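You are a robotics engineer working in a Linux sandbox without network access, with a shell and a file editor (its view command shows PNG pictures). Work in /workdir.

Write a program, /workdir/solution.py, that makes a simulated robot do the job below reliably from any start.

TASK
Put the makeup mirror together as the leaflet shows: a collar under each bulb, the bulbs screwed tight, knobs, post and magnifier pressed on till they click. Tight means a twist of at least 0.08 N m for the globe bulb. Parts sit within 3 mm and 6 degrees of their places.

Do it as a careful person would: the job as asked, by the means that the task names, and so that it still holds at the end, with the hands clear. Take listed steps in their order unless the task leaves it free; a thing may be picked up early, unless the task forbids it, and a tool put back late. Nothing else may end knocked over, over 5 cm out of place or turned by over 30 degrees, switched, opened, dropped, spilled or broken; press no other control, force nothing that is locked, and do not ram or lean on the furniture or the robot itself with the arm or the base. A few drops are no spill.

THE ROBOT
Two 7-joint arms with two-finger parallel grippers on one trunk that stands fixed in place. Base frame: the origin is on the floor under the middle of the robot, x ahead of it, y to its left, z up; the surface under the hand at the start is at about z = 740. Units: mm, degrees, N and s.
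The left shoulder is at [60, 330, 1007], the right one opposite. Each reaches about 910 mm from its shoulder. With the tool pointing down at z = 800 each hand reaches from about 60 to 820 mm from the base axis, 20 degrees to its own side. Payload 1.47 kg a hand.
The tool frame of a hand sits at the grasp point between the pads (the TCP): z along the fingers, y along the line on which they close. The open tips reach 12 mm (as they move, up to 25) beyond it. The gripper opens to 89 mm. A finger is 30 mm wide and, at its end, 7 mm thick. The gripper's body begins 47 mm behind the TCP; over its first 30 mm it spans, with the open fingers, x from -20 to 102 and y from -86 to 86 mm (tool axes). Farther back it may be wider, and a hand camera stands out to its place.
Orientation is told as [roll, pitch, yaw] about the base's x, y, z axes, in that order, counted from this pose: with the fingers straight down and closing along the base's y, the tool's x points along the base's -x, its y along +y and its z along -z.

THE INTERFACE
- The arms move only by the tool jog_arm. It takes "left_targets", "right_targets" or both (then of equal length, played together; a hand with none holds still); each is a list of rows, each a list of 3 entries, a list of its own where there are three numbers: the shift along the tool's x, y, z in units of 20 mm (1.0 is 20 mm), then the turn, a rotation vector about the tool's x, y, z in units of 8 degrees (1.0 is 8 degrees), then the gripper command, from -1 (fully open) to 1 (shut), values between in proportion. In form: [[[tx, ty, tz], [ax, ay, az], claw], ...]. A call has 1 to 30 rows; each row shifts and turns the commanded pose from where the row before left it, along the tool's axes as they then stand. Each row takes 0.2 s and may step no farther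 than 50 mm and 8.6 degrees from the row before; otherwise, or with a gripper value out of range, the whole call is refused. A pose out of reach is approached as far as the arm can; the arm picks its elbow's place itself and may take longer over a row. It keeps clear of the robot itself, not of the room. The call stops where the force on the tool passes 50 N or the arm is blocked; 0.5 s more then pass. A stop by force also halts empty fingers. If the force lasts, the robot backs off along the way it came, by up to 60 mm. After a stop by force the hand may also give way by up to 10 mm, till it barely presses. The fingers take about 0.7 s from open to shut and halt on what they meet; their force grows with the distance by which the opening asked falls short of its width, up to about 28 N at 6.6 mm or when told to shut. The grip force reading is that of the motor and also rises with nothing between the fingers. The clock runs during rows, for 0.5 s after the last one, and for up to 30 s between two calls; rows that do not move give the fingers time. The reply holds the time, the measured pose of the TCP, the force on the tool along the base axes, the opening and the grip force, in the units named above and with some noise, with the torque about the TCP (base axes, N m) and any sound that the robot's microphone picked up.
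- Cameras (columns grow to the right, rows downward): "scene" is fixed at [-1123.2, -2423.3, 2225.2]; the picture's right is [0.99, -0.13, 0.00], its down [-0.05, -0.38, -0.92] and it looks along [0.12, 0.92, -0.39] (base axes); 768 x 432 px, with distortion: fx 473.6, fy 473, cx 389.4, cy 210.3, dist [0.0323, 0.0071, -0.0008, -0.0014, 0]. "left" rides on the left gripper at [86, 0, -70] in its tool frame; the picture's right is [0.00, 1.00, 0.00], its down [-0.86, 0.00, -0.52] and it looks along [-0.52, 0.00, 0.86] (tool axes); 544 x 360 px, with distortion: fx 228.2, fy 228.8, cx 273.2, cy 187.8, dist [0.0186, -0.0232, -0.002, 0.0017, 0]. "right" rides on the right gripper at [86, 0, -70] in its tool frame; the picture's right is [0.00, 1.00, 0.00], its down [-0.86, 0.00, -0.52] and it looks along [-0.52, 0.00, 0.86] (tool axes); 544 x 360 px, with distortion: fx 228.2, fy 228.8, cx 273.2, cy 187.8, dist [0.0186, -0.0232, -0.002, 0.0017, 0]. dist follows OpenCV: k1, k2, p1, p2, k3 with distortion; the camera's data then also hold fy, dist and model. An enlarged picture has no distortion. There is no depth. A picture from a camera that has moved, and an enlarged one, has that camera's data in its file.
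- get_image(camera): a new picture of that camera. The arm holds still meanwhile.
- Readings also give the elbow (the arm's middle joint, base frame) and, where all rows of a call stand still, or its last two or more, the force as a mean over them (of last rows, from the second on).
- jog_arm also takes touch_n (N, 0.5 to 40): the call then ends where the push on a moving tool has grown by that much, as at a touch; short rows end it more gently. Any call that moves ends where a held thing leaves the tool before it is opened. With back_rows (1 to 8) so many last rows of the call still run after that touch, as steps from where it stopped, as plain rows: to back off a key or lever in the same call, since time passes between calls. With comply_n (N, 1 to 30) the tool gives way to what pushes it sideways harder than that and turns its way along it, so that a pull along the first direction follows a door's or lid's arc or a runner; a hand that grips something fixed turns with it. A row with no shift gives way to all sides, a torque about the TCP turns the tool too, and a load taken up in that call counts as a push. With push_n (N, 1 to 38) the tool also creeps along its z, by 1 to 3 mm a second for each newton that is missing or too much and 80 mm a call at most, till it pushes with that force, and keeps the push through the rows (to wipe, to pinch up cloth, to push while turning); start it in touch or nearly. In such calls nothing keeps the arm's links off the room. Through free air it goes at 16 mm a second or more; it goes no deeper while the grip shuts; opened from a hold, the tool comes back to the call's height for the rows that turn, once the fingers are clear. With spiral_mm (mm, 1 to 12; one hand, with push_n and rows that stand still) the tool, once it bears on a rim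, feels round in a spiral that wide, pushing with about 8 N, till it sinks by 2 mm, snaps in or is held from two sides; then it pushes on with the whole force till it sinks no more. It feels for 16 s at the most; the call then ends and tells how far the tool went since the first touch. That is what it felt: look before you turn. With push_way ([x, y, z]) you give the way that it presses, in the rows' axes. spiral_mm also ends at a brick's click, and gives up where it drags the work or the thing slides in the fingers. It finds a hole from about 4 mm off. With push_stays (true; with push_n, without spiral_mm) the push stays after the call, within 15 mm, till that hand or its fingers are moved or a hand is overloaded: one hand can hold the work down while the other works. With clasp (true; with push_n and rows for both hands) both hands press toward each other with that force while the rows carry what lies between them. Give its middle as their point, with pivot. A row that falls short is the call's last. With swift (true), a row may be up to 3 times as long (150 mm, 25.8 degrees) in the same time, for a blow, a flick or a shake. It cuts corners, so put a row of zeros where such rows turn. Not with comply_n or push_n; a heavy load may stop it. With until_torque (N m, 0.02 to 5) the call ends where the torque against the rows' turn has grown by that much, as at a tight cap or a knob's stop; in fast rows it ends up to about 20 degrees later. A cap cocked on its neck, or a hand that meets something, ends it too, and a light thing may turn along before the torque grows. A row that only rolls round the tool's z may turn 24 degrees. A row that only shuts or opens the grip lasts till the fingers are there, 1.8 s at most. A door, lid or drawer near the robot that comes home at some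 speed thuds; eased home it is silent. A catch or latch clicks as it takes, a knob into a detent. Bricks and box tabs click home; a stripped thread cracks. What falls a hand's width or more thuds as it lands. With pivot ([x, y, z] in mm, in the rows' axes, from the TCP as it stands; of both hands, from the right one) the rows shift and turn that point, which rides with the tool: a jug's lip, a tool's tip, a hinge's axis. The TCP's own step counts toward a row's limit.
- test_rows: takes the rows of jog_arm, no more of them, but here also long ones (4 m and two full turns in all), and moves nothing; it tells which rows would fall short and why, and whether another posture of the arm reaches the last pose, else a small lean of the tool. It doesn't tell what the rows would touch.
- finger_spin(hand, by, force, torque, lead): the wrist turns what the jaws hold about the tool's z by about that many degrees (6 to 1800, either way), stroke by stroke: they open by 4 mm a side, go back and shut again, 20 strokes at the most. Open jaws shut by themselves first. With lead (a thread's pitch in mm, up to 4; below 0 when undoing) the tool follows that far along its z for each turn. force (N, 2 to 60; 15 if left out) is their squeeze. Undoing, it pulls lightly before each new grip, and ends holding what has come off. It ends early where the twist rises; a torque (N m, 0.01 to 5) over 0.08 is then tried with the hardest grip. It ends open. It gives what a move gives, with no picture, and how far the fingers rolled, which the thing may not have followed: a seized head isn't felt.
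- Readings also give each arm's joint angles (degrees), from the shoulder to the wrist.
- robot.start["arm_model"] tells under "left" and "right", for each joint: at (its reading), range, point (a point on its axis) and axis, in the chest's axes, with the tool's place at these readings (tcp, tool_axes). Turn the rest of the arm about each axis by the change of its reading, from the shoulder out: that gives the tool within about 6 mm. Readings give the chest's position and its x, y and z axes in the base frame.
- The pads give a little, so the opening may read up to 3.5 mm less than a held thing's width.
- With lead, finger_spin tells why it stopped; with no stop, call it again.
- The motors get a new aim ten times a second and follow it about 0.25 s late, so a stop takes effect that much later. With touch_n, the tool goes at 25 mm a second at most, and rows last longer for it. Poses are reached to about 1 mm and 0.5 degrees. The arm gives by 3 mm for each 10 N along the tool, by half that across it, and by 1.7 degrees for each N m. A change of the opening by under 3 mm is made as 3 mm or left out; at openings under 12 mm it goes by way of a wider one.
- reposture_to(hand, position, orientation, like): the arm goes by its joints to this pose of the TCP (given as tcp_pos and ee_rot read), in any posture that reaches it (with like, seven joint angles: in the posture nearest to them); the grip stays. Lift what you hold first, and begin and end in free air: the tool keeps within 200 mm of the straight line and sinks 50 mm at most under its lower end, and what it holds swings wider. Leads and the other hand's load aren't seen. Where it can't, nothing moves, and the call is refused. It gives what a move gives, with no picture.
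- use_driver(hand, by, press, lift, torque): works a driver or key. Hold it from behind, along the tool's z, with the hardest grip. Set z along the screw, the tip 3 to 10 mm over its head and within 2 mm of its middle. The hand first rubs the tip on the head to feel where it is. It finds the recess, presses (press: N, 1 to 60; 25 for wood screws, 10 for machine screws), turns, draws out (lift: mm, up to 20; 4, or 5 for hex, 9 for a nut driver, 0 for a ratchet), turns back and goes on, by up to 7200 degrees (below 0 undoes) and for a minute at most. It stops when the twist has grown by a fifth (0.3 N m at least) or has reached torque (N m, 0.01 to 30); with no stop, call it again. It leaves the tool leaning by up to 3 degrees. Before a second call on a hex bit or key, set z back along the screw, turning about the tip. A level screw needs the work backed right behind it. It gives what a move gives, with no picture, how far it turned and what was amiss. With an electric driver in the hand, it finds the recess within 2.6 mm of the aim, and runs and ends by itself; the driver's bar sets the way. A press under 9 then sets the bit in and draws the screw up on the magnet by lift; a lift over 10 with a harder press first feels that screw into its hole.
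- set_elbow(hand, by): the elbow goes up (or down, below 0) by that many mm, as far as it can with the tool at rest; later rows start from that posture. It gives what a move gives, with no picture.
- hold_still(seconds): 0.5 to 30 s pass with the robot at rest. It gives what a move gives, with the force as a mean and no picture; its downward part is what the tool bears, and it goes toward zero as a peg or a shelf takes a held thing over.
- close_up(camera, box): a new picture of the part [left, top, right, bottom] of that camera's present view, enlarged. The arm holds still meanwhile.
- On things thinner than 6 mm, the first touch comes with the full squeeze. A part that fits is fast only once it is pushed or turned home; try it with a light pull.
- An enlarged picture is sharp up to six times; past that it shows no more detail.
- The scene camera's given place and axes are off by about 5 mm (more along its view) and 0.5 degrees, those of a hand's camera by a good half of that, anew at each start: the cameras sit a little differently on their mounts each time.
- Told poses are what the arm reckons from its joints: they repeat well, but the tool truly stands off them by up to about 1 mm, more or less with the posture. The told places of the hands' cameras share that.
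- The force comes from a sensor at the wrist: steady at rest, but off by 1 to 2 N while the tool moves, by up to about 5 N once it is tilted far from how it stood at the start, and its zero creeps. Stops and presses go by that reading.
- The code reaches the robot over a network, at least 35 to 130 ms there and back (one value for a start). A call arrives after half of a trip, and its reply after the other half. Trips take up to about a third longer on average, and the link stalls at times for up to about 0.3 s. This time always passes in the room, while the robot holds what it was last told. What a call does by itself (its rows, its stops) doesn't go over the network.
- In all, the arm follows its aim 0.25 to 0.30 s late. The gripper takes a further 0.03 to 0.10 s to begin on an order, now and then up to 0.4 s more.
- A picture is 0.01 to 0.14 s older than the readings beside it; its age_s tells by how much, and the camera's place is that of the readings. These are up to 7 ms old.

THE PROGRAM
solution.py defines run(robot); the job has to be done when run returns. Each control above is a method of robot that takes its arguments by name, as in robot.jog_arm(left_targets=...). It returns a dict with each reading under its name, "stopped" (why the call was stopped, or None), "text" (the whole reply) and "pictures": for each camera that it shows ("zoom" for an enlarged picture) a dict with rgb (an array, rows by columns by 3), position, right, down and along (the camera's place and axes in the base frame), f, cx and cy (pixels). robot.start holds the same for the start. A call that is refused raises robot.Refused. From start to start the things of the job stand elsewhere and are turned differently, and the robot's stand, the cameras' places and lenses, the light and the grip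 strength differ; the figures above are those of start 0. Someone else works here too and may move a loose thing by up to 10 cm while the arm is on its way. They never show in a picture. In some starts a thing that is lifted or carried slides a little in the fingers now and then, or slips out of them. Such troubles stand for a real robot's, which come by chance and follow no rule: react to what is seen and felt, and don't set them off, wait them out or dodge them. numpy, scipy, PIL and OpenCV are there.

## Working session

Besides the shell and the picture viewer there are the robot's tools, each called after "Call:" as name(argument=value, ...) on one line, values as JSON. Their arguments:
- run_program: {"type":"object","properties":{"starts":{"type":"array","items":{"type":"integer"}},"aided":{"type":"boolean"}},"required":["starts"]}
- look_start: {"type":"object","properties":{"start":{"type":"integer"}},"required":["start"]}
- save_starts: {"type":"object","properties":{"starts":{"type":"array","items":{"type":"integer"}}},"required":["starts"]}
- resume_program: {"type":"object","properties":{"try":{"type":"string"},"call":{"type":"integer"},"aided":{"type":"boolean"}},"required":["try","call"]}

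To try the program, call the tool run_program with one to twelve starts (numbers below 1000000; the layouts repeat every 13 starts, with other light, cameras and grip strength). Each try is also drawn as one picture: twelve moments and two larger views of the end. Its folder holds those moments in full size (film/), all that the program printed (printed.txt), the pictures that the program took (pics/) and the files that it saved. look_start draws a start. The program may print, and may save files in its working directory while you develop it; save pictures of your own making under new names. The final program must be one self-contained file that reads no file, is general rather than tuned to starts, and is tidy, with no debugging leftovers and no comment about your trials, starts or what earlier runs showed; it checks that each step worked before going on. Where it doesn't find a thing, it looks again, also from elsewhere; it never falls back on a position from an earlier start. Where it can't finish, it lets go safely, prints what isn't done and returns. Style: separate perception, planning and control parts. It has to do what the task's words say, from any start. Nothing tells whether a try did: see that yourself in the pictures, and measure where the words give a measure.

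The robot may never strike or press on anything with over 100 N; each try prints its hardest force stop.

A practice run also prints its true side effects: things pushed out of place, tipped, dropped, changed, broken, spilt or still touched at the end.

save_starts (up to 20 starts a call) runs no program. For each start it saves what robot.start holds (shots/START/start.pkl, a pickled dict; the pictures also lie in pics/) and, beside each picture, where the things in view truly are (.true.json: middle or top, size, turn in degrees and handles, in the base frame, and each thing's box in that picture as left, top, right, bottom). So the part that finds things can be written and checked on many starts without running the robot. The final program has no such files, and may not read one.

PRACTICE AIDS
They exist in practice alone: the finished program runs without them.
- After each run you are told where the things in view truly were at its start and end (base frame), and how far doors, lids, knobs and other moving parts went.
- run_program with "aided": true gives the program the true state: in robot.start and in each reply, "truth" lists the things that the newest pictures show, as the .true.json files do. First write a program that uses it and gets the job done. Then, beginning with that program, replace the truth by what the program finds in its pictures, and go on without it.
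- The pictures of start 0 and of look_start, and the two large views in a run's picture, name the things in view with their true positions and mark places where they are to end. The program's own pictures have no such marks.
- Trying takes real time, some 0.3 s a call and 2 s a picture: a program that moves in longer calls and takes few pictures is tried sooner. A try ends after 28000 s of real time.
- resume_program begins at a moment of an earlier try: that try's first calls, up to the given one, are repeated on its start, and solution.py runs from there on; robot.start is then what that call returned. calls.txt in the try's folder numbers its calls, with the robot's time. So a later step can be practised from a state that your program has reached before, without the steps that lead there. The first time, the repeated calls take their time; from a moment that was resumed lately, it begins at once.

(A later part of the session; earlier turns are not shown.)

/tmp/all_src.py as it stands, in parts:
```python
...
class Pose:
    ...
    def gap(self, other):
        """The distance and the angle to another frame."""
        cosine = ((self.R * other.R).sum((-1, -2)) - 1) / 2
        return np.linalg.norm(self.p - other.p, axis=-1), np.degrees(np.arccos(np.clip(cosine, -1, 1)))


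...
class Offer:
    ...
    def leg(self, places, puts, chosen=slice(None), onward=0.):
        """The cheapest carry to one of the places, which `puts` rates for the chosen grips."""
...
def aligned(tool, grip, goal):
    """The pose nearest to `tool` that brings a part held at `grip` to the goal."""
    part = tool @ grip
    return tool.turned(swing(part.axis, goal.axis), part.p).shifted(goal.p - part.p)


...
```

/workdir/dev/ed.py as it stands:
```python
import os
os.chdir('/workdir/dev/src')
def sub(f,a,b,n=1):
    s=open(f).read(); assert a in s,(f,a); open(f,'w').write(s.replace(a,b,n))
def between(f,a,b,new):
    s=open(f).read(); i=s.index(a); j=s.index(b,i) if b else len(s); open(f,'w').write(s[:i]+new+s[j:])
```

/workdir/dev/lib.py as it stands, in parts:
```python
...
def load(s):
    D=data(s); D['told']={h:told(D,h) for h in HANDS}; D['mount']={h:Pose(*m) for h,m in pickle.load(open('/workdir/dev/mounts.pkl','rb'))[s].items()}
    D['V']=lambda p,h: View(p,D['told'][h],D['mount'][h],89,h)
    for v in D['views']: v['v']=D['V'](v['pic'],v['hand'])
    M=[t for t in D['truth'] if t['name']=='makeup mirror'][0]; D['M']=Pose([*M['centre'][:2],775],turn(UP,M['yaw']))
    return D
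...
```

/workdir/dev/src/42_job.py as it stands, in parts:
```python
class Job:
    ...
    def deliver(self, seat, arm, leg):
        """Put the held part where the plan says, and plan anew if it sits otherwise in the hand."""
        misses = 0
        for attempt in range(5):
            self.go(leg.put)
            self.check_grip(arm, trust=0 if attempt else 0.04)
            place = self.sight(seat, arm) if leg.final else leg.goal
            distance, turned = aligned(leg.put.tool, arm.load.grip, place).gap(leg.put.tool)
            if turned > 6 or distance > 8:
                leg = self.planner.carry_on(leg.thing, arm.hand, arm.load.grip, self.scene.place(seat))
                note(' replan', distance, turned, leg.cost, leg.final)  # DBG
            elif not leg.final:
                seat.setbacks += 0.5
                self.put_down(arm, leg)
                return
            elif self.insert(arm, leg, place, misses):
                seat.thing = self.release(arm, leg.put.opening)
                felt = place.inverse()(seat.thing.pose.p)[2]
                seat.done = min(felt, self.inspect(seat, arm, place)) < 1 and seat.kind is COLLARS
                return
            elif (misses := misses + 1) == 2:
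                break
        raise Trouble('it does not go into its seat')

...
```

```bash
cd /workdir; cat > /tmp/e2.py <<'EOF'
exec(open('/workdir/dev/ed.py').read())
sub('42_job.py', "            distance, turned = aligned(leg.put.tool, arm.load.grip, place).gap(leg.put.tool)\n",
 "            planned = aligned(leg.put.tool, leg.grip, leg.goal)\n            distance, turned = aligned(leg.put.tool, arm.load.grip, place).gap(planned)\n")
EOF
python3 /tmp/e2.py; python3 dev/build.py
python3 - <<'EOF'
import glob,re,numpy as np
fin=[];steps=[];strokes=[]
for f in sorted(glob.glob('/workdir/runs/01[89]_*/log.txt')):
    L=open(f).read().splitlines()
    for i,l in enumerate(L):
        if ' tighten ' in l and ' tighten ' not in L[i+1]:
            v=float(l.split('tighten')[1].split()[0]); j=i
            seq=[]
            while ' tighten ' in L[j]: seq.append(float(L[j].split('tighten')[1].split()[0])); j-=1
            m=re.findall(r'\[([^\]]*)\]',L[j]); tq=np.array(m[-1].split(),float)
            fin.append((v,len(seq),round(float(tq[2]),2),f.split('/')[-2], 'inspect' in L[i+1]))
a=np.array([x[0] for x in fin if x[4]]); print(len(a),np.percentile(a,[0,5,25,50,75,95,100]))
print(sorted(fin)[-12:]); print([x for x in fin if not x[4]][:20]); print(np.bincount([x[1] for x in fin]))
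EOF
grep -h HEARD runs/01[4-9]*/log.txt | sed 's/.*HEARD//' | sort | uniq -c; grep -B12 -A3 "tighten" runs/019_start81/log.txt | sed -n 1,40p
```

```text
2148 lines
undefined set() unused {'SHAFT', 'os'}
unused methods []
long []
91 [0.24  0.26  0.355 0.5   0.56  0.76  0.81 ]
[(0.65, 12, -0.13, '019_start87', True), (0.68, 4, -0.17, '019_start81', True), (0.69, 14, -0.11, '019_start81', True), (0.69, 14, -0.1, '018_start72', True), (0.71, 2, -0.07, '018_start69', True), (0.74, 10, -0.16, '019_start87', True), (0.74, 15, -0.1, '019_start82', True), (0.78, 14, -0.11, '018_start73', True), (0.78, 15, -0.12, '018_start72', True), (0.79, 14, -0.11, '018_start76', True), (0.8, 15, -0.1, '019_start83', True), (0.81, 14, -0.1, '019_start89', True)]
[(0.03, 3, -0.22, '018_start68', False)]
[ 0  2  2  2  2  2  3  3  0  1  7  8 16 11 12 12  4  4  0  1]
    129  heard: snap
[1554]  screw plan left 1.36 120 0.28
[1562]   travel left 0 [694.49  57.18 883.03] err 0.32 1.07 [ 28.  53. -10.  52.   8.  76. -40.]
[1564]   inspect bulb 0.89 1.00 [ 0.07 -0.    9.47] 0.41
[1592]   stroke 120.50 9.47 [-0.1  2.   0.4] [ 1.2 -1.4  0. ] [ 0.59 -0.09 -0.02] 39.10 False
[1627]   stroke 120.20 8.63 [-0.7  0.1  0.5] [-0.4  0.9  0.4] [0.14 0.02 0.  ] 39.40 False
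[1661]   stroke 120.20 7.80 [-3.9  1.   1. ] [-3.9  0.9  0.9] [0.   0.01 0.03] 39.40 False
[1697]   stroke 120.10 6.96 [-4.5  1.2  1.2] [-0.6  0.1  0.2] [-0.04 -0.07  0.  ] 39.10 False
[1733]   stroke 120.30 6.13 [-0.5  0.1  0.1] [-0.4  0.   0.1] [ 0.03 -0.04 -0.01] 39.40 False
[1765]   stroke 120.00 5.29 [-0.7  0.3  2.1] [0.2 0.4 3.4] [0.2  0.04 0.02] 39.40 False
[1813]   stroke 119.80 4.46 [0.  0.2 0.1] [-0.1  1.   0.7] [ 0.14 -0.06  0.02] 39.10 False
[1846]   stroke 120.30 3.63 [-0.2  0.2  0.1] [-0.5 -2.1  1.3] [0.02 0.02 0.  ] 39.40 False
[1878]   stroke 109.30 2.79 [-0.6  0.2  0. ] [ 0.2 -0.4  0.6] [ 0.04 -0.02 -0.13] 39.40 True
[1881]   tighten 0.10 [-0.1 -0.3  0.5]
[1884]   tighten 0.14 [-0.3  0.   0.3]
[1888]   tighten 0.14 [-0.3 -0.2  0. ]
[1891]   tighten 0.15 [-0.4  0.   0. ]
[1894]   tighten 0.15 [-0.3  0.1  0.1]
[1897]   tighten 0.14 [-0.3  0.2  0.1]
[1901]   tighten 0.15 [-0.3  0.1 -0.1]
[1904]   tighten 0.15 [-0.4  0.   0. ]
[1907]   tighten 0.15 [-0.2  0.1  0. ]
[1911]   tighten 0.24 [-0.4  0.   0.1]
[1916]   inspect bulb 0.89 0.95 [-0.    0.05  1.6 ] 0.22
[1916] == call 492 bulb [120.   82.    0.5] bring
[1919]  plan right 2.15 final [332.28 105.22 760.62] 69.10 tilt 39.10 29.72 grip [ 0.    0.   13.15] open 54.00
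--
[2021]   inspect bulb 0.66 1.00 [-0.17 -0.04  8.88] 1.07
[2021] == call 525 bulb [120.   82.    0.5] secure
[2021]  screw plan right 1.11 165 19.86
[2032]   travel right 1 [ 696.15 -186.93  882.86] err 0.44 0.27 [ -4.  40.  15.  79.  12.  61. -88.]
[2035]   inspect bulb 0.90 1.00 [ 0.08 -0.08 10.11] 1.02
[2069]   stroke 165.43 10.11 [1.2 2.6 0.1] [-0.1 -0.1  1.2] [ 0.05 -0.25 -0.09] 39.40 False
[2112]   stroke 165.10 8.96 [ 0.8 -0.2  0.1] [ 0.  -2.5  2. ] [-0.03 -0.04 -0.03] 39.10 False
[2156]   stroke 165.30 7.82 [ 1.1  1.9 -0.3] [-1.7 -2.3 -0.3] [ 0.06  0.01 -0.07] 39.40 False
[2198]   stroke 165.47 6.67 [ 1.   0.2 -0.4] [-1.2 -2.2  2.2] [ 0.05 -0.04 -0.08] 39.40 False
[2240]   stroke 165.60 5.52 [-0.9 -0.4  0.3] [-2.9 -4.2 -0.4] [ 0.32 -0.34 -0.08] 39.40 False
[2288]   stroke 165.10 4.37 [ 0.7  0.  -0.1] [ 0.4 -2.1  0.6] [-0.09 -0.22 -0.07] 40.10 False
[2329]   stroke 87.64 3.22 [ 0.5 -0.2 -0.2] [ 3.5  0.4 -0.5] [-0.34  0.03 -0.17] 39.40 True
[2333]   tighten 0.08 [ 3.8  0.5 -0.5]
[2337]   tighten 0.09 [ 3.5  0.1 -0.7]
```

```bash
cd /workdir; cat dev/build.py; python3 dev/build.py final; grep -nE "DBG|note\(|pickle|open\(|import " solution.py; python3 -m pyflakes solution.py 2>&1 | head; python3 -m pycodestyle --max-line-length=120 solution.py 2>&1 | head -20; awk 'NF==0{n++; if(n>2)print FILENAME":"NR" blank"} NF>0{n=0}' solution.py; grep -n -B3 "^# ---" solution.py; grep -n "#" solution.py
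```

```text
import glob,sys,re
src=''.join(open(f).read().rstrip('\n')+'\n\n\n' for f in sorted(glob.glob('/workdir/dev/src/*.py')))
if 'final' in sys.argv:
    src=''.join(l for l in src.splitlines(True) if not l.rstrip().endswith('# DBG'))
src=re.sub(r'\n{4,}','\n\n\n',src).rstrip('\n')+'\n'
compile(src,'solution.py','exec')
open('/workdir/solution.py','w').write(src); print(len(src.splitlines()),'lines')
import ast,builtins,symtable
top=symtable.symtable(src,'s','exec'); defined={s.get_name() for s in top.get_symbols() if s.is_assigned() or s.is_imported() or s.is_namespace()}
used=set()
def walk(t):
    for s in t.get_symbols():
        if s.is_referenced() and (s.is_global() or t is top): used.add(s.get_name())
    for c in t.get_children(): walk(c)
walk(top)
print('undefined',used-defined-set(dir(builtins)),'unused',defined-used-{'run'})
tree=ast.parse(src); attrs={n.attr for n in ast.walk(tree) if isinstance(n,ast.Attribute)}
print('unused methods',[f.name for c in tree.body if isinstance(c,ast.ClassDef) for f in c.body if isinstance(f,ast.FunctionDef) and f.name not in attrs and not f.name.startswith('__')])
print('long',[i+1 for i,l in enumerate(src.splitlines()) if len(l)>120 and not l.endswith('# DBG')])
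2101 lines
undefined set() unused {'SHAFT'}
unused methods []
long []
7:import math
8:from collections import Counter
9:from contextlib import contextmanager, suppress
10:from copy import copy
11:from dataclasses import dataclass, replace
12:from functools import cached_property, lru_cache
13:from itertools import islice, permutations, product
15:import cv2
16:import numpy as np
17:from scipy import ndimage
18:from scipy.spatial.transform import Rotation
python3.13: No module named pyflakes
python3.13: No module named pycodestyle
111-        return np.linalg.norm(self.p - other.p, axis=-1), np.degrees(np.arccos(np.clip(cosine, -1, 1)))
112-
113-
114:# ------------------------------------------------------------------ geometry
--
366-    return turn(UP, heading) @ turn([0, 1, 0], tilt) @ UP
367-
368-
369:# ---------------------------------------------------------------- perception
--
1036-                 np.linalg.norm(pose.p - point) < 100)]
1037-
1038-
1039:# ------------------------------------------------------------------ planning
--
1514-                yield [stops[i] for i in way[1:-1]]
1515-
1516-
1517:# ------------------------------------------------------------------- control
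114:# ------------------------------------------------------------------ geometry
309:BULB_LEAD, BULB_TURNS, TIGHT = 2.5, 6, 0.08     # the thread's pitch, the most turns to give, the twist asked for
317:    waist: float    # the height at which it is gripped
318:    width: float    # its width there
319:    depths: list    # how far beyond the waist the finger tips may reach, the firmest grip first
320:    rests: list     # how it rests on a flat top: (tilt, height of the waist)
321:    perches: list   # the same for the other ways in which it may be found
322:    seats: list     # its places in the mirror's frame
323:    meets: float    # how far above its place it first meets the mirror
324:    holds: float    # how far above its place it may be let go
353:    below: object = None    # the seat that has to be finished first
369:# ---------------------------------------------------------------- perception
371:NARROWING = (2, 1.4, 1, .6, .4, .3)     # how far from a contour its edges are sought, round after round
508:    score: float        # the mean agreement of the contour with the edges, from 0 to 1
509:    share: float = 1.   # the part of the contour that is in sight
637:ROOM = (-50, -880), (1020, 800)     # the corners of what is mapped
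787:    FOUND, SURE = 0.4, 0.5     # the least score at which a fit is believed: from near by, and from afar
797:        self.wall = Pose([0, 465, 0], turn(UP, -90))     # its x axis points into the room
1039:# ------------------------------------------------------------------ planning
1104:    MARGINS = {6: 0., 3: 0.5, 1: 1.6, 0: 5.}     # what it costs if the fingers keep no more than this to the side
1105:    BODY, LINK, WALL = 9, 70, 84                 # the least room: round the hand, under the arm, from arm to wall
1517:# ------------------------------------------------------------------- control
1798:    # Moving about and looking
1885:    # Carrying
2017:    # Making fast
```

```bash
cd /workdir; python3 dev/build.py
```

```text
2148 lines
undefined set() unused {'os', 'SHAFT'}
unused methods []
long []
```

Call:
run_program(starts=[91,93,98,99,101,95,102,92])

```text
start 91: the program ran to its end; ended at 1606 s after 1011 calls; force stops 0; side effects: none; picture: runs/020_start91/film.png
truly, at the start (base frame, mm): makeup mirror middle [681.0, -81.0, 769.0], turned -98.0 degrees; bulb collar middle [635.0, -285.0, 755.0], turned -98.0 degrees; bulb collar middle [609.0, -453.0, 755.0], turned 5.0 degrees; bulb collar middle [702.0, -295.0, 755.0], turned -98.0 degrees; bulb collar middle [678.0, -418.0, 755.0], turned -138.0 degrees; bulb collar middle [769.0, -304.0, 755.0], turned -98.0 degrees; bulb collar middle [773.0, -389.0, 755.0], turned 114.0 degrees; globe bulb middle [651.0, 310.0, 769.0], turned 122.0 degrees; globe bulb middle [726.0, 160.0, 784.0], turned -98.0 degrees; globe bulb middle [800.0, 149.0, 784.0], turned -98.0 degrees; globe bulb middle [511.0, 225.0, 757.0], turned 180.0 degrees; globe bulb middle [596.0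, 314.0, 769.0], turned -47.0 degrees; globe bulb middle [868.0, 221.0, 769.0], turned 144.0 degrees; control knob middle [506.0, -400.0, 757.0], turned -89.0 degrees; control knob middle [742.0, -479.0, 757.0], turned -31.0 degrees; magnifier post middle [563.0, -277.0, 770.0], turned -98.0 degrees
truly, at the end (base frame, mm): makeup mirror middle [682.0, -81.0, 769.0], turned -98.0 degrees; bulb collar middle [583.0, -188.0, 781.0], turned -143.0 degrees; globe bulb middle [664.0, -200.0, 806.0], turned -155.0 degrees; globe bulb middle [780.0, 26.0, 806.0], turned -158.0 degrees; globe bulb middle [699.0, 38.0, 806.0], turned -145.0 degrees; globe bulb middle [745.0, -211.0, 806.0], turned -22.0 degrees; globe bulb middle [618.0, 50.0, 806.0], turned 131.0 degrees; globe bulb middle [583.0, -188.0, 806.0], turned -93.0 degrees; control knob middle [572.0, -128.0, 783.0], turned -76.0 degrees; magnifier middle [587.0, -67.0, 802.0], turned -12.0 degrees
The mirror is put together.

start 93: the program ran to its end; ended at 1606 s after 967 calls; force stops 0; side effects: none; picture: runs/020_start93/film.png
truly, at the start (base frame, mm): makeup mirror middle [658.0, 0.0, 769.0], turned -87.0 degrees; bulb collar middle [626.0, -213.0, 755.0], turned -170.0 degrees; bulb collar middle [714.0, -464.0, 746.0], turned -115.0 degrees; bulb collar middle [710.0, -169.0, 755.0], turned -85.0 degrees; bulb collar middle [836.0, -434.0, 746.0], turned -57.0 degrees; bulb collar middle [788.0, -202.0, 755.0], turned -87.0 degrees; bulb collar middle [792.0, -269.0, 755.0], turned -87.0 degrees; globe bulb middle [489.0, 202.0, 769.0], turned 79.0 degrees; globe bulb middle [508.0, 383.0, 769.0], turned 146.0 degrees; globe bulb middle [767.0, 396.0, 769.0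], turned 132.0 degrees; globe bulb middle [446.0, 118.0, 757.0], turned -123.0 degrees; globe bulb middle [519.0, 313.0, 769.0], turned 9.0 degrees; globe bulb middle [589.0, 388.0, 769.0], turned 28.0 degrees; control knob middle [636.0, -467.0, 748.0], turned -161.0 degrees; control knob middle [720.0, -330.0, 757.0], turned 59.0 degrees; magnifier post middle [581.0, -215.0, 770.0], turned -87.0 degrees
truly, at the end (base frame, mm): makeup mirror middle [658.0, 0.0, 769.0], turned -87.0 degrees; bulb collar middle [570.0, 115.0, 781.0], turned 13.0 degrees; bulb collar middle [652.0, 119.0, 781.0], turned -20.0 degrees; globe bulb middle [734.0, 124.0, 806.0], turned 161.0 degrees; globe bulb middle [652.0, 120.0, 806.0], turned -169.0 degrees; globe bulb middle [583.0, -124.0, 806.0], turned 131.0 degrees; globe bulb middle [747.0, -115.0, 806.0], turned 146.0 degrees; globe bulb middle [665.0, -120.0, 806.0], turned 64.0 degrees; globe bulb middle [570.0, 115.0, 806.0], turned 108.0 degrees; magnifier middle [562.0, -5.0, 802.0], turned 137.0 degrees
The mirror is put together.

start 98: the program ran to its end; ended at 1804 s after 1151 calls; force stops 0; side effects: none; picture: runs/020_start98/film.png
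truly, at the start (base frame, mm): makeup mirror middle [566.0, 106.0, 768.0], turned -6.0 degrees; bulb collar middle [623.0, -185.0, 755.0], turned -93.0 degrees; bulb collar middle [637.0, -226.0, 755.0], turned -79.0 degrees; bulb collar middle [691.0, -189.0, 755.0], turned -93.0 degrees; bulb collar middle [710.0, -258.0, 755.0], turned -95.0 degrees; bulb collar middle [735.0, -191.0, 755.0], turned -43.0 degrees; bulb collar middle [772.0, -335.0, 755.0], turned 81.0 degrees; globe bulb middle [602.0, 270.0, 784.0], turned -93.0 degrees; globe bulb middle [619.0, 402.0, 769.0], turned -5.0 degrees; globe bulb middle [843.0, 353.0, 766.0], turned 22.0 degrees; globe bulb middle [493.0, 423.0, 757.0], turned 12.0 degrees; globe bulb middle [737.0, 420.0, 760.0], turned 135.0 degrees; globe bulb middle [694.0, 401.0, 769.0], turned -140.0 degrees; control knob middle [482.0, -322.0, 757.0], turned -78.0 degrees; control knob middle [687.0, -443.0, 748.0], turned 146.0 degrees; magnifier post middle [551.0, -182.0, 770.0], turned -93.0 degrees
truly, at the end (base frame, mm): makeup mirror middle [566.0, 108.0, 768.0], turned -6.0 degrees; bulb collar middle [685.0, 96.0, 782.0], turned 146.0 degrees; bulb collar middle [438.0, 39.0, 779.0], turned -125.0 degrees; bulb collar middle [447.0, 120.0, 779.0], turned 44.0 degrees; bulb collar middle [677.0, 14.0, 781.0], turned 124.0 degrees; bulb collar middle [693.0, 178.0, 782.0], turned -6.0 degrees; bulb collar middle [455.0, 202.0, 779.0], turned -150.0 degrees; globe bulb middle [677.0, 14.0, 806.0], turned 37.0 degrees; globe bulb middle [438.0, 39.0, 803.0], turned -19.0 degrees; globe bulb middle [685.0, 96.0, 806.0], turned -73.0 degrees; globe bulb middle [693.0, 178.0, 806.0], turned 87.0 degrees; globe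 bulb middle [455.0, 202.0, 803.0], turned -71.0 degrees; globe bulb middle [446.0, 121.0, 803.0], turned 4.0 degrees; control knob middle [617.0, 0.0, 783.0], turned -139.0 degrees; magnifier middle [556.0, 13.0, 801.0], turned 92.0 degrees
collar: the fingers did not take it properly
bulb: it does not go into its seat
The mirror is put together.

start 99: the program ran to its end; ended at 1751 s after 1041 calls; force stops 1, the hardest at 51 N; side effects: none; picture: runs/020_start99/film.png
truly, at the start (base frame, mm): makeup mirror middle [646.0, -90.0, 769.0], turned -93.0 degrees; bulb collar middle [608.0, -267.0, 755.0], turned 123.0 degrees; bulb collar middle [585.0, -382.0, 755.0], turned 77.0 degrees; bulb collar middle [685.0, -301.0, 755.0], turned -93.0 degrees; bulb collar middle [674.0, -522.0, 746.0], turned 56.0 degrees; bulb collar middle [753.0, -305.0, 755.0], turned -93.0 degrees; bulb collar middle [681.0, -344.0, 755.0], turned -176.0 degrees; globe bulb middle [467.0, 28.0, 760.0], turned -71.0 degrees; globe bulb middle [669.0, 154.0, 784.0], turned -93.0 degrees; globe bulb middle [791.0, 164.0, 771.0], turned -21.0 degrees; globe bulb middle [542.0, 290.0, 769.0], turned 131.0 degrees; globe bulb middle [795.0, 252.0, 769.0], turned -153.0 degrees; globe bulb middle [704.0, 292.0, 769.0], turned 161.0 degrees; control knob middle [618.0, -523.0, 748.0], turned 63.0 degrees; control knob middle [718.0, -405.0, 757.0], turned -115.0 degrees; magnifier post middle [545.0, -295.0, 770.0], turned -93.0 degrees
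truly, at the end (base frame, mm): makeup mirror middle [645.0, -89.0, 769.0], turned -93.0 degrees; bulb collar middle [638.0, -208.0, 781.0], turned -19.0 degrees; bulb collar middle [557.0, -204.0, 781.0], turned -153.0 degrees; globe bulb middle [652.0, 31.0, 806.0], turned 149.0 degrees; globe bulb middle [734.0, 26.0, 806.0], turned 120.0 degrees; globe bulb middle [638.0, -208.0, 806.0], turned 150.0 degrees; globe bulb middle [720.0, -213.0, 806.0], turned -173.0 degrees; globe bulb middle [556.0, -203.0, 806.0], turned 153.0 degrees; globe bulb middle [571.0, 36.0, 806.0], turned 87.0 degrees; magnifier middle [549.0, -83.0, 802.0], turned 47.0 degrees
The mirror is put together.

start 101: the program ran to its end; ended at 1663 s after 994 calls; force stops 0; side effects: none; picture: runs/020_start101/film.png
truly, at the start (base frame, mm): makeup mirror middle [671.0, 116.0, 769.0], turned -84.0 degrees; bulb collar middle [677.0, -93.0, 755.0], turned -84.0 degrees; bulb collar middle [625.0, -328.0, 746.0], turned 178.0 degrees; bulb collar middle [725.0, -94.0, 755.0], turned -179.0 degrees; bulb collar middle [801.0, -176.0, 755.0], turned 7.0 degrees; bulb collar middle [792.0, -74.0, 755.0], turned -3.0 degrees; bulb collar middle [765.0, -248.0, 755.0], turned 18.0 degrees; globe bulb middle [487.0, 447.0, 769.0], turned -23.0 degrees; globe bulb middle [779.0, 394.0, 768.0], turned -111.0 degrees; globe bulb middle [616.0, 590.0, 757.0], turned -5.0 degrees; globe bulb middle [463.0, 295.0, 760.0], turned 30.0 degrees; globe bulb middle [627.0, 495.0, 769.0], turned -16.0 degrees; globe bulb middle [564.0, 553.0, 757.0], turned 89.0 degrees; control knob middle [682.0, -266.0, 757.0], turned 6.0 degrees; control knob middle [853.0, -132.0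, 757.0], turned -100.0 degrees; magnifier post middle [606.0, -103.0, 770.0], turned -84.0 degrees
truly, at the end (base frame, mm): makeup mirror middle [671.0, 116.0, 769.0], turned -84.0 degrees; bulb collar middle [577.0, 226.0, 781.0], turned 42.0 degrees; globe bulb middle [766.0, 6.0, 806.0], turned 178.0 degrees; globe bulb middle [576.0, 226.0, 806.0], turned -16.0 degrees; globe bulb middle [603.0, -12.0, 806.0], turned -147.0 degrees; globe bulb middle [684.0, -3.0, 806.0], turned 166.0 degrees; globe bulb middle [739.0, 244.0, 806.0], turned 133.0 degrees; globe bulb middle [658.0, 235.0, 806.0], turned -53.0 degrees; control knob middle [563.0, 167.0, 783.0], turned -40.0 degrees; magnifier middle [576.0, 106.0, 802.0], turned -95.0 degrees
The mirror is put together.

start 95: the program ran to its end; ended at 1739 s after 1050 calls; force stops 0; side effects: none; picture: runs/020_start95/film.png
truly, at the start (base frame, mm): makeup mirror middle [668.0, -15.0, 769.0], turned -95.0 degrees; bulb collar middle [632.0, -220.0, 755.0], turned -95.0 degrees; bulb collar middle [599.0, -337.0, 755.0], turned 156.0 degrees; bulb collar middle [692.0, -194.0, 755.0], turned 155.0 degrees; bulb collar middle [671.0, -402.0, 755.0], turned -130.0 degrees; bulb collar middle [750.0, -248.0, 755.0], turned -150.0 degrees; bulb collar middle [751.0, -398.0, 755.0], turned -19.0 degrees; globe bulb middle [567.0, 253.0, 769.0], turned -90.0 degrees; globe bulb middle [606.0, 367.0, 769.0], turned -157.0 degrees; globe bulb middle [776.0, 221.0, 784.0], turned -31.0 degrees; globe bulb middle [500.0, 190.0, 760.0], turned -109.0 degrees; globe bulb middle [708.0, 303.0, 784.0], turned -95.0 degrees; globe bulb middle [766.0, 368.0, 769.0], turned 53.0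 degrees; control knob middle [532.0, -458.0, 748.0], turned 169.0 degrees; control knob middle [723.0, -326.0, 757.0], turned 170.0 degrees; magnifier post middle [584.0, -246.0, 758.0], turned -50.0 degrees
truly, at the end (base frame, mm): makeup mirror middle [669.0, -17.0, 769.0], turned -95.0 degrees; bulb collar middle [599.0, 110.0, 781.0], turned 107.0 degrees; bulb collar middle [658.0, -136.0, 781.0], turned -175.0 degrees; bulb collar middle [681.0, 102.0, 781.0], turned 11.0 degrees; globe bulb middle [576.0, -129.0, 806.0], turned 26.0 degrees; globe bulb middle [599.0, 110.0, 806.0], turned 86.0 degrees; globe bulb middle [739.0, -144.0, 806.0], turned -47.0 degrees; globe bulb middle [658.0, -136.0, 806.0], turned 90.0 degrees; globe bulb middle [762.0, 95.0, 806.0], turned 145.0 degrees; globe bulb middle [680.0, 103.0, 806.0], turned 127.0 degrees; magnifier middle [573.0, -8.0, 802.0], turned 154.0 degrees
The mirror is put together.

start 102: the program ran to its end; ended at 1722 s after 986 calls; force stops 0; side effects: none; picture: runs/020_start102/film.png
truly, at the start (base frame, mm): makeup mirror middle [563.0, 51.0, 769.0], turned -103.0 degrees; bulb collar middle [614.0, -208.0, 755.0], turned -91.0 degrees; bulb collar middle [565.0, -464.0, 746.0], turned 47.0 degrees; bulb collar middle [682.0, -208.0, 755.0], turned -91.0 degrees; bulb collar middle [777.0, -314.0, 755.0], turned -82.0 degrees; bulb collar middle [750.0, -209.0, 755.0], turned -91.0 degrees; bulb collar middle [687.0, -253.0, 755.0], turned 3.0 degrees; globe bulb middle [473.0, 294.0, 769.0], turned 108.0 degrees; globe bulb middle [645.0, 245.0, 784.0], turned -91.0 degrees; globe bulb middle [738.0, 309.0, 799.0], turned 60.0 degrees; globe bulb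 middle [493.0, 347.0, 769.0], turned -33.0 degrees; globe bulb middle [679.0, 446.0, 757.0], turned -26.0 degrees; globe bulb middle [646.0, 414.0, 760.0], turned -51.0 degrees; control knob middle [535.0, -280.0, 757.0], turned 152.0 degrees; control knob middle [715.0, -386.0, 757.0], turned 131.0 degrees; magnifier post middle [554.0, -174.0, 758.0], turned 32.0 degrees
truly, at the end (base frame, mm): makeup mirror middle [564.0, 50.0, 769.0], turned -104.0 degrees; bulb collar middle [457.0, -47.0, 781.0], turned 99.0 degrees; bulb collar middle [513.0, 186.0, 781.0], turned 45.0 degrees; globe bulb middle [513.0, 186.0, 806.0], turned -64.0 degrees; globe bulb middle [616.0, -86.0, 806.0], turned -179.0 degrees; globe bulb middle [672.0, 147.0, 806.0], turned -75.0 degrees; globe bulb middle [456.0, -47.0, 806.0], turned -19.0 degrees; globe bulb middle [592.0, 167.0, 806.0], turned 108.0 degrees; globe bulb middle [536.0, -66.0, 806.0], turned 49.0 degrees; control knob middle [480.0, 134.0, 783.0], turned 92.0 degrees; control knob middle [450.0, 14.0, 783.0], turned 11.0 degrees; magnifier middle [471.0, 73.0, 802.0], turned 88.0 degrees
The mirror is put together.

start 92: the program ran to its end; ended at 1658 s after 1070 calls; force stops 0; side effects: none; picture: runs/020_start92/film.png
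truly, at the start (base frame, mm): makeup mirror middle [537.0, 32.0, 768.0], turned 166.0 degrees; bulb collar middle [593.0, -172.0, 755.0], turned 14.0 degrees; bulb collar middle [591.0, -229.0, 755.0], turned -163.0 degrees; bulb collar middle [683.0, -198.0, 755.0], turned -88.0 degrees; bulb collar middle [686.0, -266.0, 755.0], turned -88.0 degrees; bulb collar middle [751.0, -195.0, 755.0], turned -88.0 degrees; bulb collar middle [768.0, -237.0, 755.0], turned 116.0 degrees; globe bulb middle [445.0, 248.0, 760.0], turned 1.0 degrees; globe bulb middle [626.0, 254.0, 784.0], turned -88.0 degrees; globe bulb middle [701.0, 256.0, 784.0], turned -88.0 degrees; globe bulb middle [363.0, 358.0, 760.0], turned -82.0 degrees; globe bulb middle [551.0, 448.0, 757.0], turned 138.0 degrees; globe bulb middle [648.0, 375.0, 769.0], turned -55.0 degrees; control knob middle [536.0, -346.0, 757.0], turned 99.0 degrees; control knob middle [715.0, -453.0, 748.0], turned 1.0 degrees; magnifier post middle [543.0, -205.0, 770.0], turned -88.0 degrees
truly, at the end (base frame, mm): makeup mirror middle [539.0, 33.0, 768.0], turned 165.0 degrees; bulb collar middle [403.0, -16.0, 779.0], turned -16.0 degrees; bulb collar middle [423.0, 64.0, 779.0], turned 76.0 degrees; bulb collar middle [443.0, 143.0, 779.0], turned -154.0 degrees; globe bulb middle [443.0, 142.0, 804.0], turned 30.0 degrees; globe bulb middle [654.0, 2.0, 806.0], turned -118.0 degrees; globe bulb middle [675.0, 82.0, 807.0], turned 32.0 degrees; globe bulb middle [402.0, -17.0, 803.0], turned 155.0 degrees; globe bulb middle [634.0, -77.0, 806.0], turned 130.0 degrees; globe bulb middle [422.0, 63.0, 803.0], turned 56.0 degrees; control knob middle [504.0, 147.0, 782.0], turned 54.0 degrees; control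 knob middle [624.0, 116.0, 783.0], turned 109.0 degrees; magnifier middle [563.0, 126.0, 801.0], turned 44.0 degrees
bulb: the arm finds no way
The mirror is put together.
```

```bash
cd /workdir; for s in 91 93 98 99 101 95 102 92; do echo "=== $s heard: $(grep -c HEARD runs/020_start$s/log.txt)"; grep -E "TROUBLE|STOPPED|REFUSED|CRASH|SLIP|replan" runs/020_start$s/log.txt | cut -c1-200 | head -20; done; grep -B45 "TROUBLE it does not go" runs/020_start98/log.txt | cut -c1-200
```

```text
=== 91 heard: 4
=== 93 heard: 4
=== 98 heard: 4
[ 676] TROUBLE the fingers did not take it properly
[2027] TROUBLE it does not go into its seat
=== 99 heard: 4
[1079]   grip post 0.44 [0.8  0.1  0.36] 0.57 loose 0.83 [-0.48  0.11  2.13] 2.73 SLIP
[1162]   STOPPED jog_arm stopped in row 13 (right hand): the force on the tool passed its limit at 51 N (the readings are from after the stop); the commanded pose is now the measured one
=== 101 heard: 4
=== 95 heard: 4
[2415]   grip bulb 0.46 [0.56 0.46 0.09] 1.18 loose 0.76 [ 2.08  0.13 -0.63] 4.14 SLIP
=== 102 heard: 4
[2478]   grip bulb 0.55 [ 0.21  0.28 -0.2 ] 1.25 loose 0.71 [ 1.61  0.02 -2.42] 0.00 SLIP
=== 92 heard: 4
[2925]   REFUSED 4 [427.51 247.77 832.13] [ 16.8  -6.5  22.2 143.6  21.9  22.  -17.2] [-29.66  -1.94  62.41 171.16  40.79 -30.28  -8.  ]
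[2926]   REFUSED 3 [427.51 247.77 832.13] [ -2.1  -3.7  38.  157.4  31.7  -4.8 -13.1] [-29.66  -1.94  62.41 171.16  40.79 -30.28  -8.  ]
[2928]   REFUSED 2 [427.51 247.77 832.13] [ -9.8  -2.2  45.  163.6  40.3 -17.4 -14.3] [-29.66  -1.94  62.41 171.16  40.79 -30.28  -8.  ]
[2930]   REFUSED 1 [427.51 247.77 832.13] [-10.2  -1.5  44.3 167.3  41.2 -24.4 -11.7] [-29.66  -1.94  62.41 171.16  40.79 -30.28  -8.  ]
[2931]   REFUSED 0 [427.51 247.77 832.13] [-10.5  -1.3  43.9 169.2  41.6 -27.7 -10.7] [-29.66  -1.94  62.41 171.16  40.79 -30.28  -8.  ]
[2933]   REFUSED 4 [427.51 247.77 832.13] [-10.1 -24.8  43.1 169.   44.4  -4.2 -10.9] [-29.66  -1.94  62.41 171.16  40.79 -30.28  -8.  ]
[2935]   REFUSED 3 [427.51 247.77 832.13] [-18.7 -13.   51.2 170.1  42.3 -17.3  -9.8] [-29.66  -1.94  62.41 171.16  40.79 -30.28  -8.  ]
[2935]   REFUSED 2 [430.07 250.39 840.9 ] [-18.7 -13.   51.2 170.1  42.3 -17.3  -9.8] [-24.18  -7.47  56.8  170.63  41.54 -23.79  -8.9 ]
[2936]   REFUSED 1 [431.25 250.21 847.  ] [-18.7 -13.   51.2 170.1  42.3 -17.3  -9.8] [-21.44 -10.24  54.   170.37  41.92 -20.55  -9.35]
[2937]   REFUSED 0 [431.25 250.21 847.  ] [-19.1 -11.5  51.4 170.3  41.9 -19.   -9.8] [-21.44 -10.24  54.   170.37  41.92 -20.55  -9.35]
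[2939]   REFUSED 4 [427.51 247.77 832.13] [-14.3 -30.1  46.1 170.   44.3  -0.8 -10.3] [-29.66  -1.94  62.41 171.16  40.79 -30.28  -8.  ]
[2939]   REFUSED 3 [431.79 257.77 858.98] [-14.3 -30.1  46.1 170.   44.3  -0.8 -10.3] [-21.98 -16.02  54.25 170.58  42.54 -15.54  -9.15]
[2941]   REFUSED 2 [431.79 257.77 858.98] [-17.6 -23.   49.4 170.5  42.9  -8.2  -9.6] [-21.98 -16.02  54.25 170.58  42.54 -15.54  -9.15]
[2942]   REFUSED 1 [431.79 257.77 858.98] [-18.7 -19.   50.4 170.6  42.3 -12.5  -9.4] [-21.98 -16.02  54.25 170.58  42.54 -15.54  -9.15]
[2942]   REFUSED 0 [432.26 258.05 863.61] [-18.7 -19.   50.4 170.6  42.3 -12.5  -9.4] [-20.34 -17.51  52.33 170.59  42.42 -14.02  -9.28]
[2945]   REFUSED 4 [427.51 247.77 832.13] [-15.5 -38.4  42.6 168.8  37.6   8.7  -7.1] [-29.66  -1.94  62.41 171.16  40.79 -30.28  -8.  ]
[2947]   REFUSED 3 [427.51 247.77 832.13] [-23.8 -20.7  53.  170.4  35.8 -10.8  -4.6] [-29.66  -1.94  62.41 171.16  40.79 -30.28  -8.  ]
[2947]   REFUSED 2 [433.92 256.16 848.25] [-23.8 -20.7  53.  170.4  35.8 -10.8  -4.6] [-26.73 -11.32  57.7  170.78  38.29 -20.54  -6.3 ]
[2947]   REFUSED 1 [436.17 259.87 858.58] [-23.8 -20.7  53.  170.4  35.8 -10.8  -4.6] [-25.26 -16.01  55.35 170.59  37.05 -15.67  -5.45]
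[2947]   REFUSED 0 [436.98 261.55 864.26] [-23.8 -20.7  53.  170.4  35.8 -10.8  -4.6] [-24.53 -18.36  54.18 170.5   36.42 -13.24  -5.02]
[1784]   aim [0. 0. 0.] err [-0.32 -0.09  0.53]
[1789]   felt 12.27 [-0.19 -1.09 12.27]
[1797]   push 7 [686.9 105.5 830.6] [-1.2 59.1 73.7] F [-0.7 -0.4  6.3] idle [ 1.1 -0.2 -0.5]
[1797]   pushed 11.84 [ 0.03 -1.63 11.84]
[1804]   aim [0.9 0.  0. ] err [-0.2  -0.43 -0.12]
[1810]   felt 12.27 [ 0.44 -1.05 12.28]
[1818]   push 7 [687.4 105.5 830.7] [-1.8 59.2 73.3] F [-0.8 -0.7  6. ] idle [ 0.9 -0.2 -0.6]
[1818]   pushed 11.96 [ 0.76 -1.78 11.97]
[1828]   aim [0.  0.9 0. ] err [ 0.12 -0.09  0.1 ]
[1833]   felt 12.88 [-0.2   0.42 12.88]
[1840]   push 7 [686.6 107.2 831.2] [-2.1 59.2 72.8] F [-0.4 -1.   5.6] idle [ 1.1 -0.3 -0.6]
[1840]   pushed 12.48 [ 0.01 -0.1  12.48]
[1848]   aim [-0.9  0.   0. ] err [-0.22 -0.36  0.32]
[1854]   felt 11.83 [-0.89 -0.74 11.82]
[1862]   push 7 [686.4 105.9 830.5] [-1.9 58.9 73.2] F [-0.9  0.7  6.1] idle [ 0.8 -0.2 -0.4]
[1862]   pushed 11.71 [-0.14 -1.17 11.71]
[1867]   aim [-0.  -0.9  0. ] err [0.1  0.46 0.43]
[1872]   felt 11.82 [ 0.03 -1.53 11.83]
[1881]   push 7 [686.9 105.5 830.5] [-1.3 59.1 74.1] F [ 0.8 -0.6  5. ] idle [ 0.7 -0.3 -0.2]
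[1881]   pushed 11.74 [ 0.18 -1.67 11.75]
[1893]   travel left 0 [687.65 107.86 873.15] err 0.25 2.25 [  -1.   57.    5.   61.   54.   85. -120.]
[1894]   grip bulb 0.84 [ 0.04 -0.05  0.11] 0.14 loose 0.84 [ 0.04 -0.05  0.11] 0.14 
[1902]   sight [np.float64(1.0), np.float64(0.48), np.float64(0.94)] 0.79 [ 0.31 -0.43 -0.31] own 0.81 [-0.02 -0.02  0.01] [684.36  93.65 774.64]
[1913]   aim [0. 0. 0.] err [-0.47  0.12  0.34]
[1918]   felt 12.24 [-0.65 -0.58 12.24]
[1926]   push 7 [686.8 105.8 830.6] [-0.9 58.8 73.9] F [-0.7 -0.5  6.1] idle [ 0.7 -0.1 -0.4]
[1926]   pushed 12.12 [-0.41 -0.75 12.12]
[1934]   aim [0.85 0.85 0.  ] err [-0.21  0.23 -0.15]
[1939]   felt 12.94 [ 1.1   0.47 12.95]
[1947]   push 7 [688.8 106.  830.5] [-1.2 59.2 73.9] F [-0.8 -1.   6.3] idle [ 0.8 -0.2 -0.4]
[1947]   pushed 12.10 [ 1.68 -0.89 12.11]
[1954]   push 7 [688.8 105.7 830.3] [-1.4 59.2 73.8] F [ 0.4 -1.   6.3] idle [ 0.8 -0.2 -0.4]
[1954]   pushed 11.90 [ 1.77 -1.21 11.92]
[1964]   aim [-0.85  0.85  0.  ] err [-0.37 -0.39 -0.43]
[1970]   felt 12.08 [-1.16  0.08 12.07]
[1978]   push 7 [686.3 106.6 830.1] [-1.2 59.4 73.7] F [-1.1 -0.1  7.3] idle [ 0.7 -0.2 -0.3]
[1978]   pushed 11.77 [-0.91 -0.42 11.76]
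[1985]   aim [-0.85 -0.85  0.  ] err [-0.16 -0.32  0.7 ]
[1991]   felt 12.30 [-0.97 -0.97 12.29]
[1997]   push 7 [686.7 105.3 830.7] [-1.3 58.8 73.8] F [-0.2  1.4  6.4] idle [ 0.7 -0.2 -0.7]
[1997]   pushed 12.23 [-0.3  -1.3  12.22]
[2006]   aim [ 0.85 -0.85  0.  ] err [ 0.01 -0.25 -0.68]
[2012]   felt 12.20 [ 0.64 -0.99 12.21]
[2020]   push 7 [688.  105.3 830.6] [-1.1 58.7 73.8] F [-1.4 -0.4  6. ] idle [ 0.7 -0.2 -0.5]
[2020]   pushed 12.09 [ 0.9 -1.2 12.1]
[2027] TROUBLE it does not go into its seat
```

```bash
cd /workdir; grep -B62 "TROUBLE it does not go" runs/020_start98/log.txt | cut -c1-200 | head -18; grep -A32 "TROUBLE it does not go" runs/020_start98/log.txt | cut -c1-200; echo; grep -B8 -m1 REFUSED runs/020_start92/log.txt | cut -c1-200; grep -A30 TROUBLE runs/020_start92/log.txt | grep -v travel | cut -c1-200 | head; python3 - <<'EOF'
import glob,re,numpy as np
ok=[];bad=[]
for f in sorted(glob.glob('/workdir/runs/0[12][4589067]_*/log.txt')):
    for l in open(f):
        if ' travel ' in l:
            j=np.array(re.findall(r'\[([^\]]*)\]',l)[-1].split(),float)
            if len(j)==7: ok.append(j)
        if 'REFUSED 4' in l:
            j=np.array(re.findall(r'\[([^\]]*)\]',l)[-1].split(),float)
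            if len(j)==7: bad.append((f.split('/')[-2],tuple(j.round())))
ok=np.array(ok); print(len(ok),np.histogram(ok[:,3],[0,140,145,150,155,160,165,170,180,200,230]))
print(ok[ok[:,3]>160])
for b in sorted(set(bad)): print(b[0],np.array(b[1]))
import pickle
print(pickle.load(open('/workdir/shots/0/start.pkl','rb'))['arm_model']['left']['range'])
EOF
```

```text
[1675]   stroke 82.43 1.57 [ 0.   0.1 -0.1] [-0.2  0.3 -0.6] [-0.02 -0.04 -0.12] 39.60 True
[1679]   tighten 0.11 [ 0.   0.  -0.6]
[1682]   tighten 0.13 [ 0.1 -0.2 -0.4]
[1685]   tighten 0.13 [ 0.3 -0.2 -0.4]
[1688]   tighten 0.12 [ 0.3 -0.4 -0.4]
[1691]   tighten 0.12 [ 0.3 -0.2 -0.4]
[1694]   tighten 0.13 [ 0.4 -0.2 -0.2]
[1697]   tighten 0.48 [ 0.3 -0.6 -0.3]
[1703]   inspect bulb 0.78 1.00 [-0.07  0.04  0.58] 0.36
[1703] == call 497 bulb [120.    0.    0.5] bring
[1705]  plan left 5.50 final [486.36 431.28 760.83] 88.81 tilt 28.81 60.19 grip [ 5.    0.   13.15] open 54.00
[1714]   travel left 0 [485.32 432.93 829.76] err 1.06 2.52 [-43.   7.  19. 137.  43.  40.  64.]
[1722]   take 0.62 1.00 [0.91 0.25 0.  ] 2.11 [486.58 431.09 759.56]
[1734]   shut 39.60 [0.13 0.31 0.07] [ 0.7  0.1 -0.4]
[1765]   travel left 8 [687.65 107.86 873.15] err 0.26 2.15 [  -1.   57.    5.   61.   54.   85. -120.]
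[1766]   grip bulb 0.83 [-0.14 -0.26  0.01] 1.01 loose 0.83 [-0.14 -0.26  0.01] 1.01 
[1773]   sight [np.float64(1.0), np.float64(0.49), np.float64(0.95)] 0.78 [-0.26 -0.11  0.06] own 0.82 [-0.01 -0.    0.  ] [684.08  94.11 775.02]
[1784]   aim [0. 0. 0.] err [-0.32 -0.09  0.53]
[2027] TROUBLE it does not go into its seat
[2072]   travel left 12 [ 601.86 -101.03  837.27] err 0.14 0.69 [ 38.  45.  -2.  76.  11.  50. 152.]
[2088] == call 608 bulb [120.   82.    0.5] survey
[2095]   travel left 0 [ 270.  260. 1080.] err 0.50 0.40 [ 14. -51.   2. 138.   2.  93.  16.]
[2100]   travel right 0 [ 390.22 -386.51  936.58] err 0.44 1.79 [-26. -48.  18. 171.  40.  30. -40.]
[2106]   travel right 0 [ 550.22 -386.51  936.58] err 0.35 1.16 [  5.  -8. -12. 145.  10.  13. -16.]
[2111]   travel right 0 [ 710.22 -386.51  936.58] err 0.30 0.95 [-13.  19.   8. 110.   2.  19.  -8.]
[2117]   travel right 0 [710.22 -86.51 936.58] err 0.84 0.99 [ 23.  28.  -0.  96. -23.  29.  40.]
[2123]   travel right 0 [550.22 -86.51 936.58] err 0.82 4.55 [ 67.   3. -39. 130. -32.  23.  56.]
[2129]   travel right 0 [390.22 -86.51 936.58] err 1.02 0.93 [ 21. -24.  21. 154. -27.  28.  64.]
[2135]   travel right 0 [ 270. -300. 1080.] err 0.51 0.34 [  8. -53.   0. 139.   0.  94.   8.]
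[2140]   travel left 0 [389.41 179.18 933.39] err 0.81 0.29 [ 21. -37.   9. 165. -23.  25.  48.]
[2147]   travel left 0 [549.41 179.18 933.39] err 0.60 0.60 [-17.  -5.  34. 139. -25.  16.  40.]
[2153]   travel left 0 [709.41 179.18 933.39] err 0.57 0.20 [ 23.  23. -10. 106. -11.  22.  24.]
[2158]   travel left 0 [694.77 310.89 974.01] err 0.10 0.30 [ 24.  15. -19. 110. -46.  31.  24.]
[2163]   travel left 0 [564.77 310.89 974.01] err 0.17 0.99 [-16.  -9.  24. 136. -53.  30.  32.]
[2168]   travel left 0 [414.77 310.89 974.01] err 0.50 0.60 [  3. -43.  13. 163. -39.  36.  24.]
[2173] find_mirror 0.6587093 0.49 [565.04 107.07 773.67]
[2174] holder [(0.58, 1014, array([ 550., -181.])), (0.13, 845, array([745., 391.])), (0.14, 1172, array([657., 394.])), (0.19, 598, array([840., 355.])), (0.14, 792, array([803., 356.])), (0.16, 1137
[2175] forget bulb [ 619.62 -133.84  765.38] 0.09
[2179] cand bulb [ 587.5 -100. ] 5 0.61 [ 602.84 -134.3   754.94] 69.17
[2180] survey: mirror [565.04 107.07 773.67] missing {}
[2180] == call 650 bulb [120.   82.    0.5] bring
[2182]  plan left 2.19 final [587.21 -99.31 769.52] 69.17 tilt 29.17 40.03 grip [ 0.    0.   13.15] open 54.00
[2204]   travel left 0 [584.6  -93.46 836.  ] err 0.52 1.04 [ 25.  35.  15. 102.  19.  20. -48.]
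[2212]   take 0.71 1.00 [ 1.45 -2.17  0.  ] 0.67 [ 588.73 -101.27  769.09]
[2225]   shut 39.20 [0.6  0.49 0.3 ] [ 0.5  0.2 -0.2]
[2253]   travel left 5 [694.25 184.92 881.53] err 0.96 0.38 [-2. 49.  4. 65. 37. 80. 64.]
[2255]   grip bulb 0.69 [ 0.11 -0.23  0.2 ] 1.03 loose 0.69 [ 0.11 -0.23  0.2 ] 1.03 
[2261]   sight [np.float64(1.0), np.float64(1.0), np.float64(0.5)] 0.68 [-0.08 -0.18 -0.29] own 0.77 [-0.02  0.04 -0.01] [692.58 176.43 775.16]
[2276]   aim [0. 0. 0.] err [0.04 0.31 0.37]
[2283]   felt 9.72 [ 0.23 -0.05  9.73]
[2291]   push 7 [694.8 185.9 836.2] [   1.2  -40.7 -105.6] F [ 0.7 -0.5  5. ] idle [ 0.7  0.  -0.4]

[2897]   tighten 0.14 [-0.2  0.4 -0.1]
[2900]   tighten 0.14 [-0.1  0.5 -0.3]
[2904]   tighten 0.15 [-0.3  0.1 -0.4]
[2907]   tighten 0.14 [-0.5  0.2 -0.1]
[2910]   tighten 0.52 [-0.9  0.1 -0.3]
[2916]   inspect bulb 0.83 0.95 [0.09 0.06 0.61] 1.14
[2916] == call 739 bulb [120.    0.    0.5] bring
[2919]  plan left 4.92 final [434.44 247.93 760.67] 89.08 tilt 39.08 49.59 grip [-5.    0.   17.15] open 54.00
[2925]   REFUSED 4 [427.51 247.77 832.13] [ 16.8  -6.5  22.2 143.6  21.9  22.  -17.2] [-29.66  -1.94  62.41 171.16  40.79 -30.28  -8.  ]
[2973] TROUBLE the arm finds no way
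[2975] == call 769 bulb [120.  -82.    0.5] survey
[3047] find_mirror 0.5776191 0.54 [538.65  32.64 773.23]
[3048] holder [(0.58, 1663, array([ 544., -204.])), (0.15, 1131, array([ 638., -111.])), (0.19, 651, array([438., 209.])), (0.14, 1065, array([696., 387.])), (0.1, 1561, array([579., 171.])), (0.12, 1
[3049] survey: mirror [538.65  32.64 773.23] missing {}
[3049] == call 811 bulb [120.  -82.    0.5] bring
[3052]  plan left 5.52 final [434.44 247.93 760.67] 89.08 tilt 29.08 59.16 grip [ 0.    0.   13.15] open 54.00
[3076]   take 0.83 1.00 [-0.76 -0.58  0.  ] 1.10 [433.67 247.84 760.06]
[3088]   shut 39.60 [0.89 0.03 0.95] [0.2 0.5 0.1]
[3115]   grip bulb 0.81 [-1.1  -0.04  0.19] 0.22 loose 0.81 [-1.1  -0.04  0.19] 0.22 
2437 (array([2033,   46,   63,   58,   55,   97,   16,   69,    0,    0]), array([  0, 140, 145, 150, 155, 160, 165, 170, 180, 200, 230]))
[[-26. -54.   3. ...  24.  37. -40.]
 [ -0. -49.  45. ...  23.  34.  24.]
 [ -8. -55.  37. ...  -5.  43.   8.]
 ...
 [ -1. -49.  45. ...  23.  34.  24.]
 [ -8. -55.  37. ...  -6.  42.   8.]
 [ 12.   7.  12. ... -42. -32.   8.]]
018_start68 [-60.  -5.  88. 129.  24.  58. -32.]
018_start68 [ 71. -17. -21. 157.  -2.  -0.  -8.]
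018_start69 [ 15.  46.   1.  70.  12.  47. 144.]
018_start71 [  22.   47.  -19.   97.  -48.  -36. -136.]
018_start71 [  35.   45.    5.   73.   -9.   54. -152.]
018_start73 [-10.  20.  30. 127. -31. -10.  88.]
018_start73 [ 21.  45.   2.  71.   9.  45. 152.]
018_start77 [ 35.  31.  -0.  86. -31.  57.  24.]
019_start82 [ 15. -51.   2. 138.   2.  93.  16.]
020_start92 [-30.  -2.  62. 171.  41. -30.  -8.]
[[-175.0, 175.0], [-116.0, 118.0], [-175.0, 175.0], [-3.0, 181.0], [-175.0, 175.0], [-95.0, 178.0], [-175.0, 175.0]]
```

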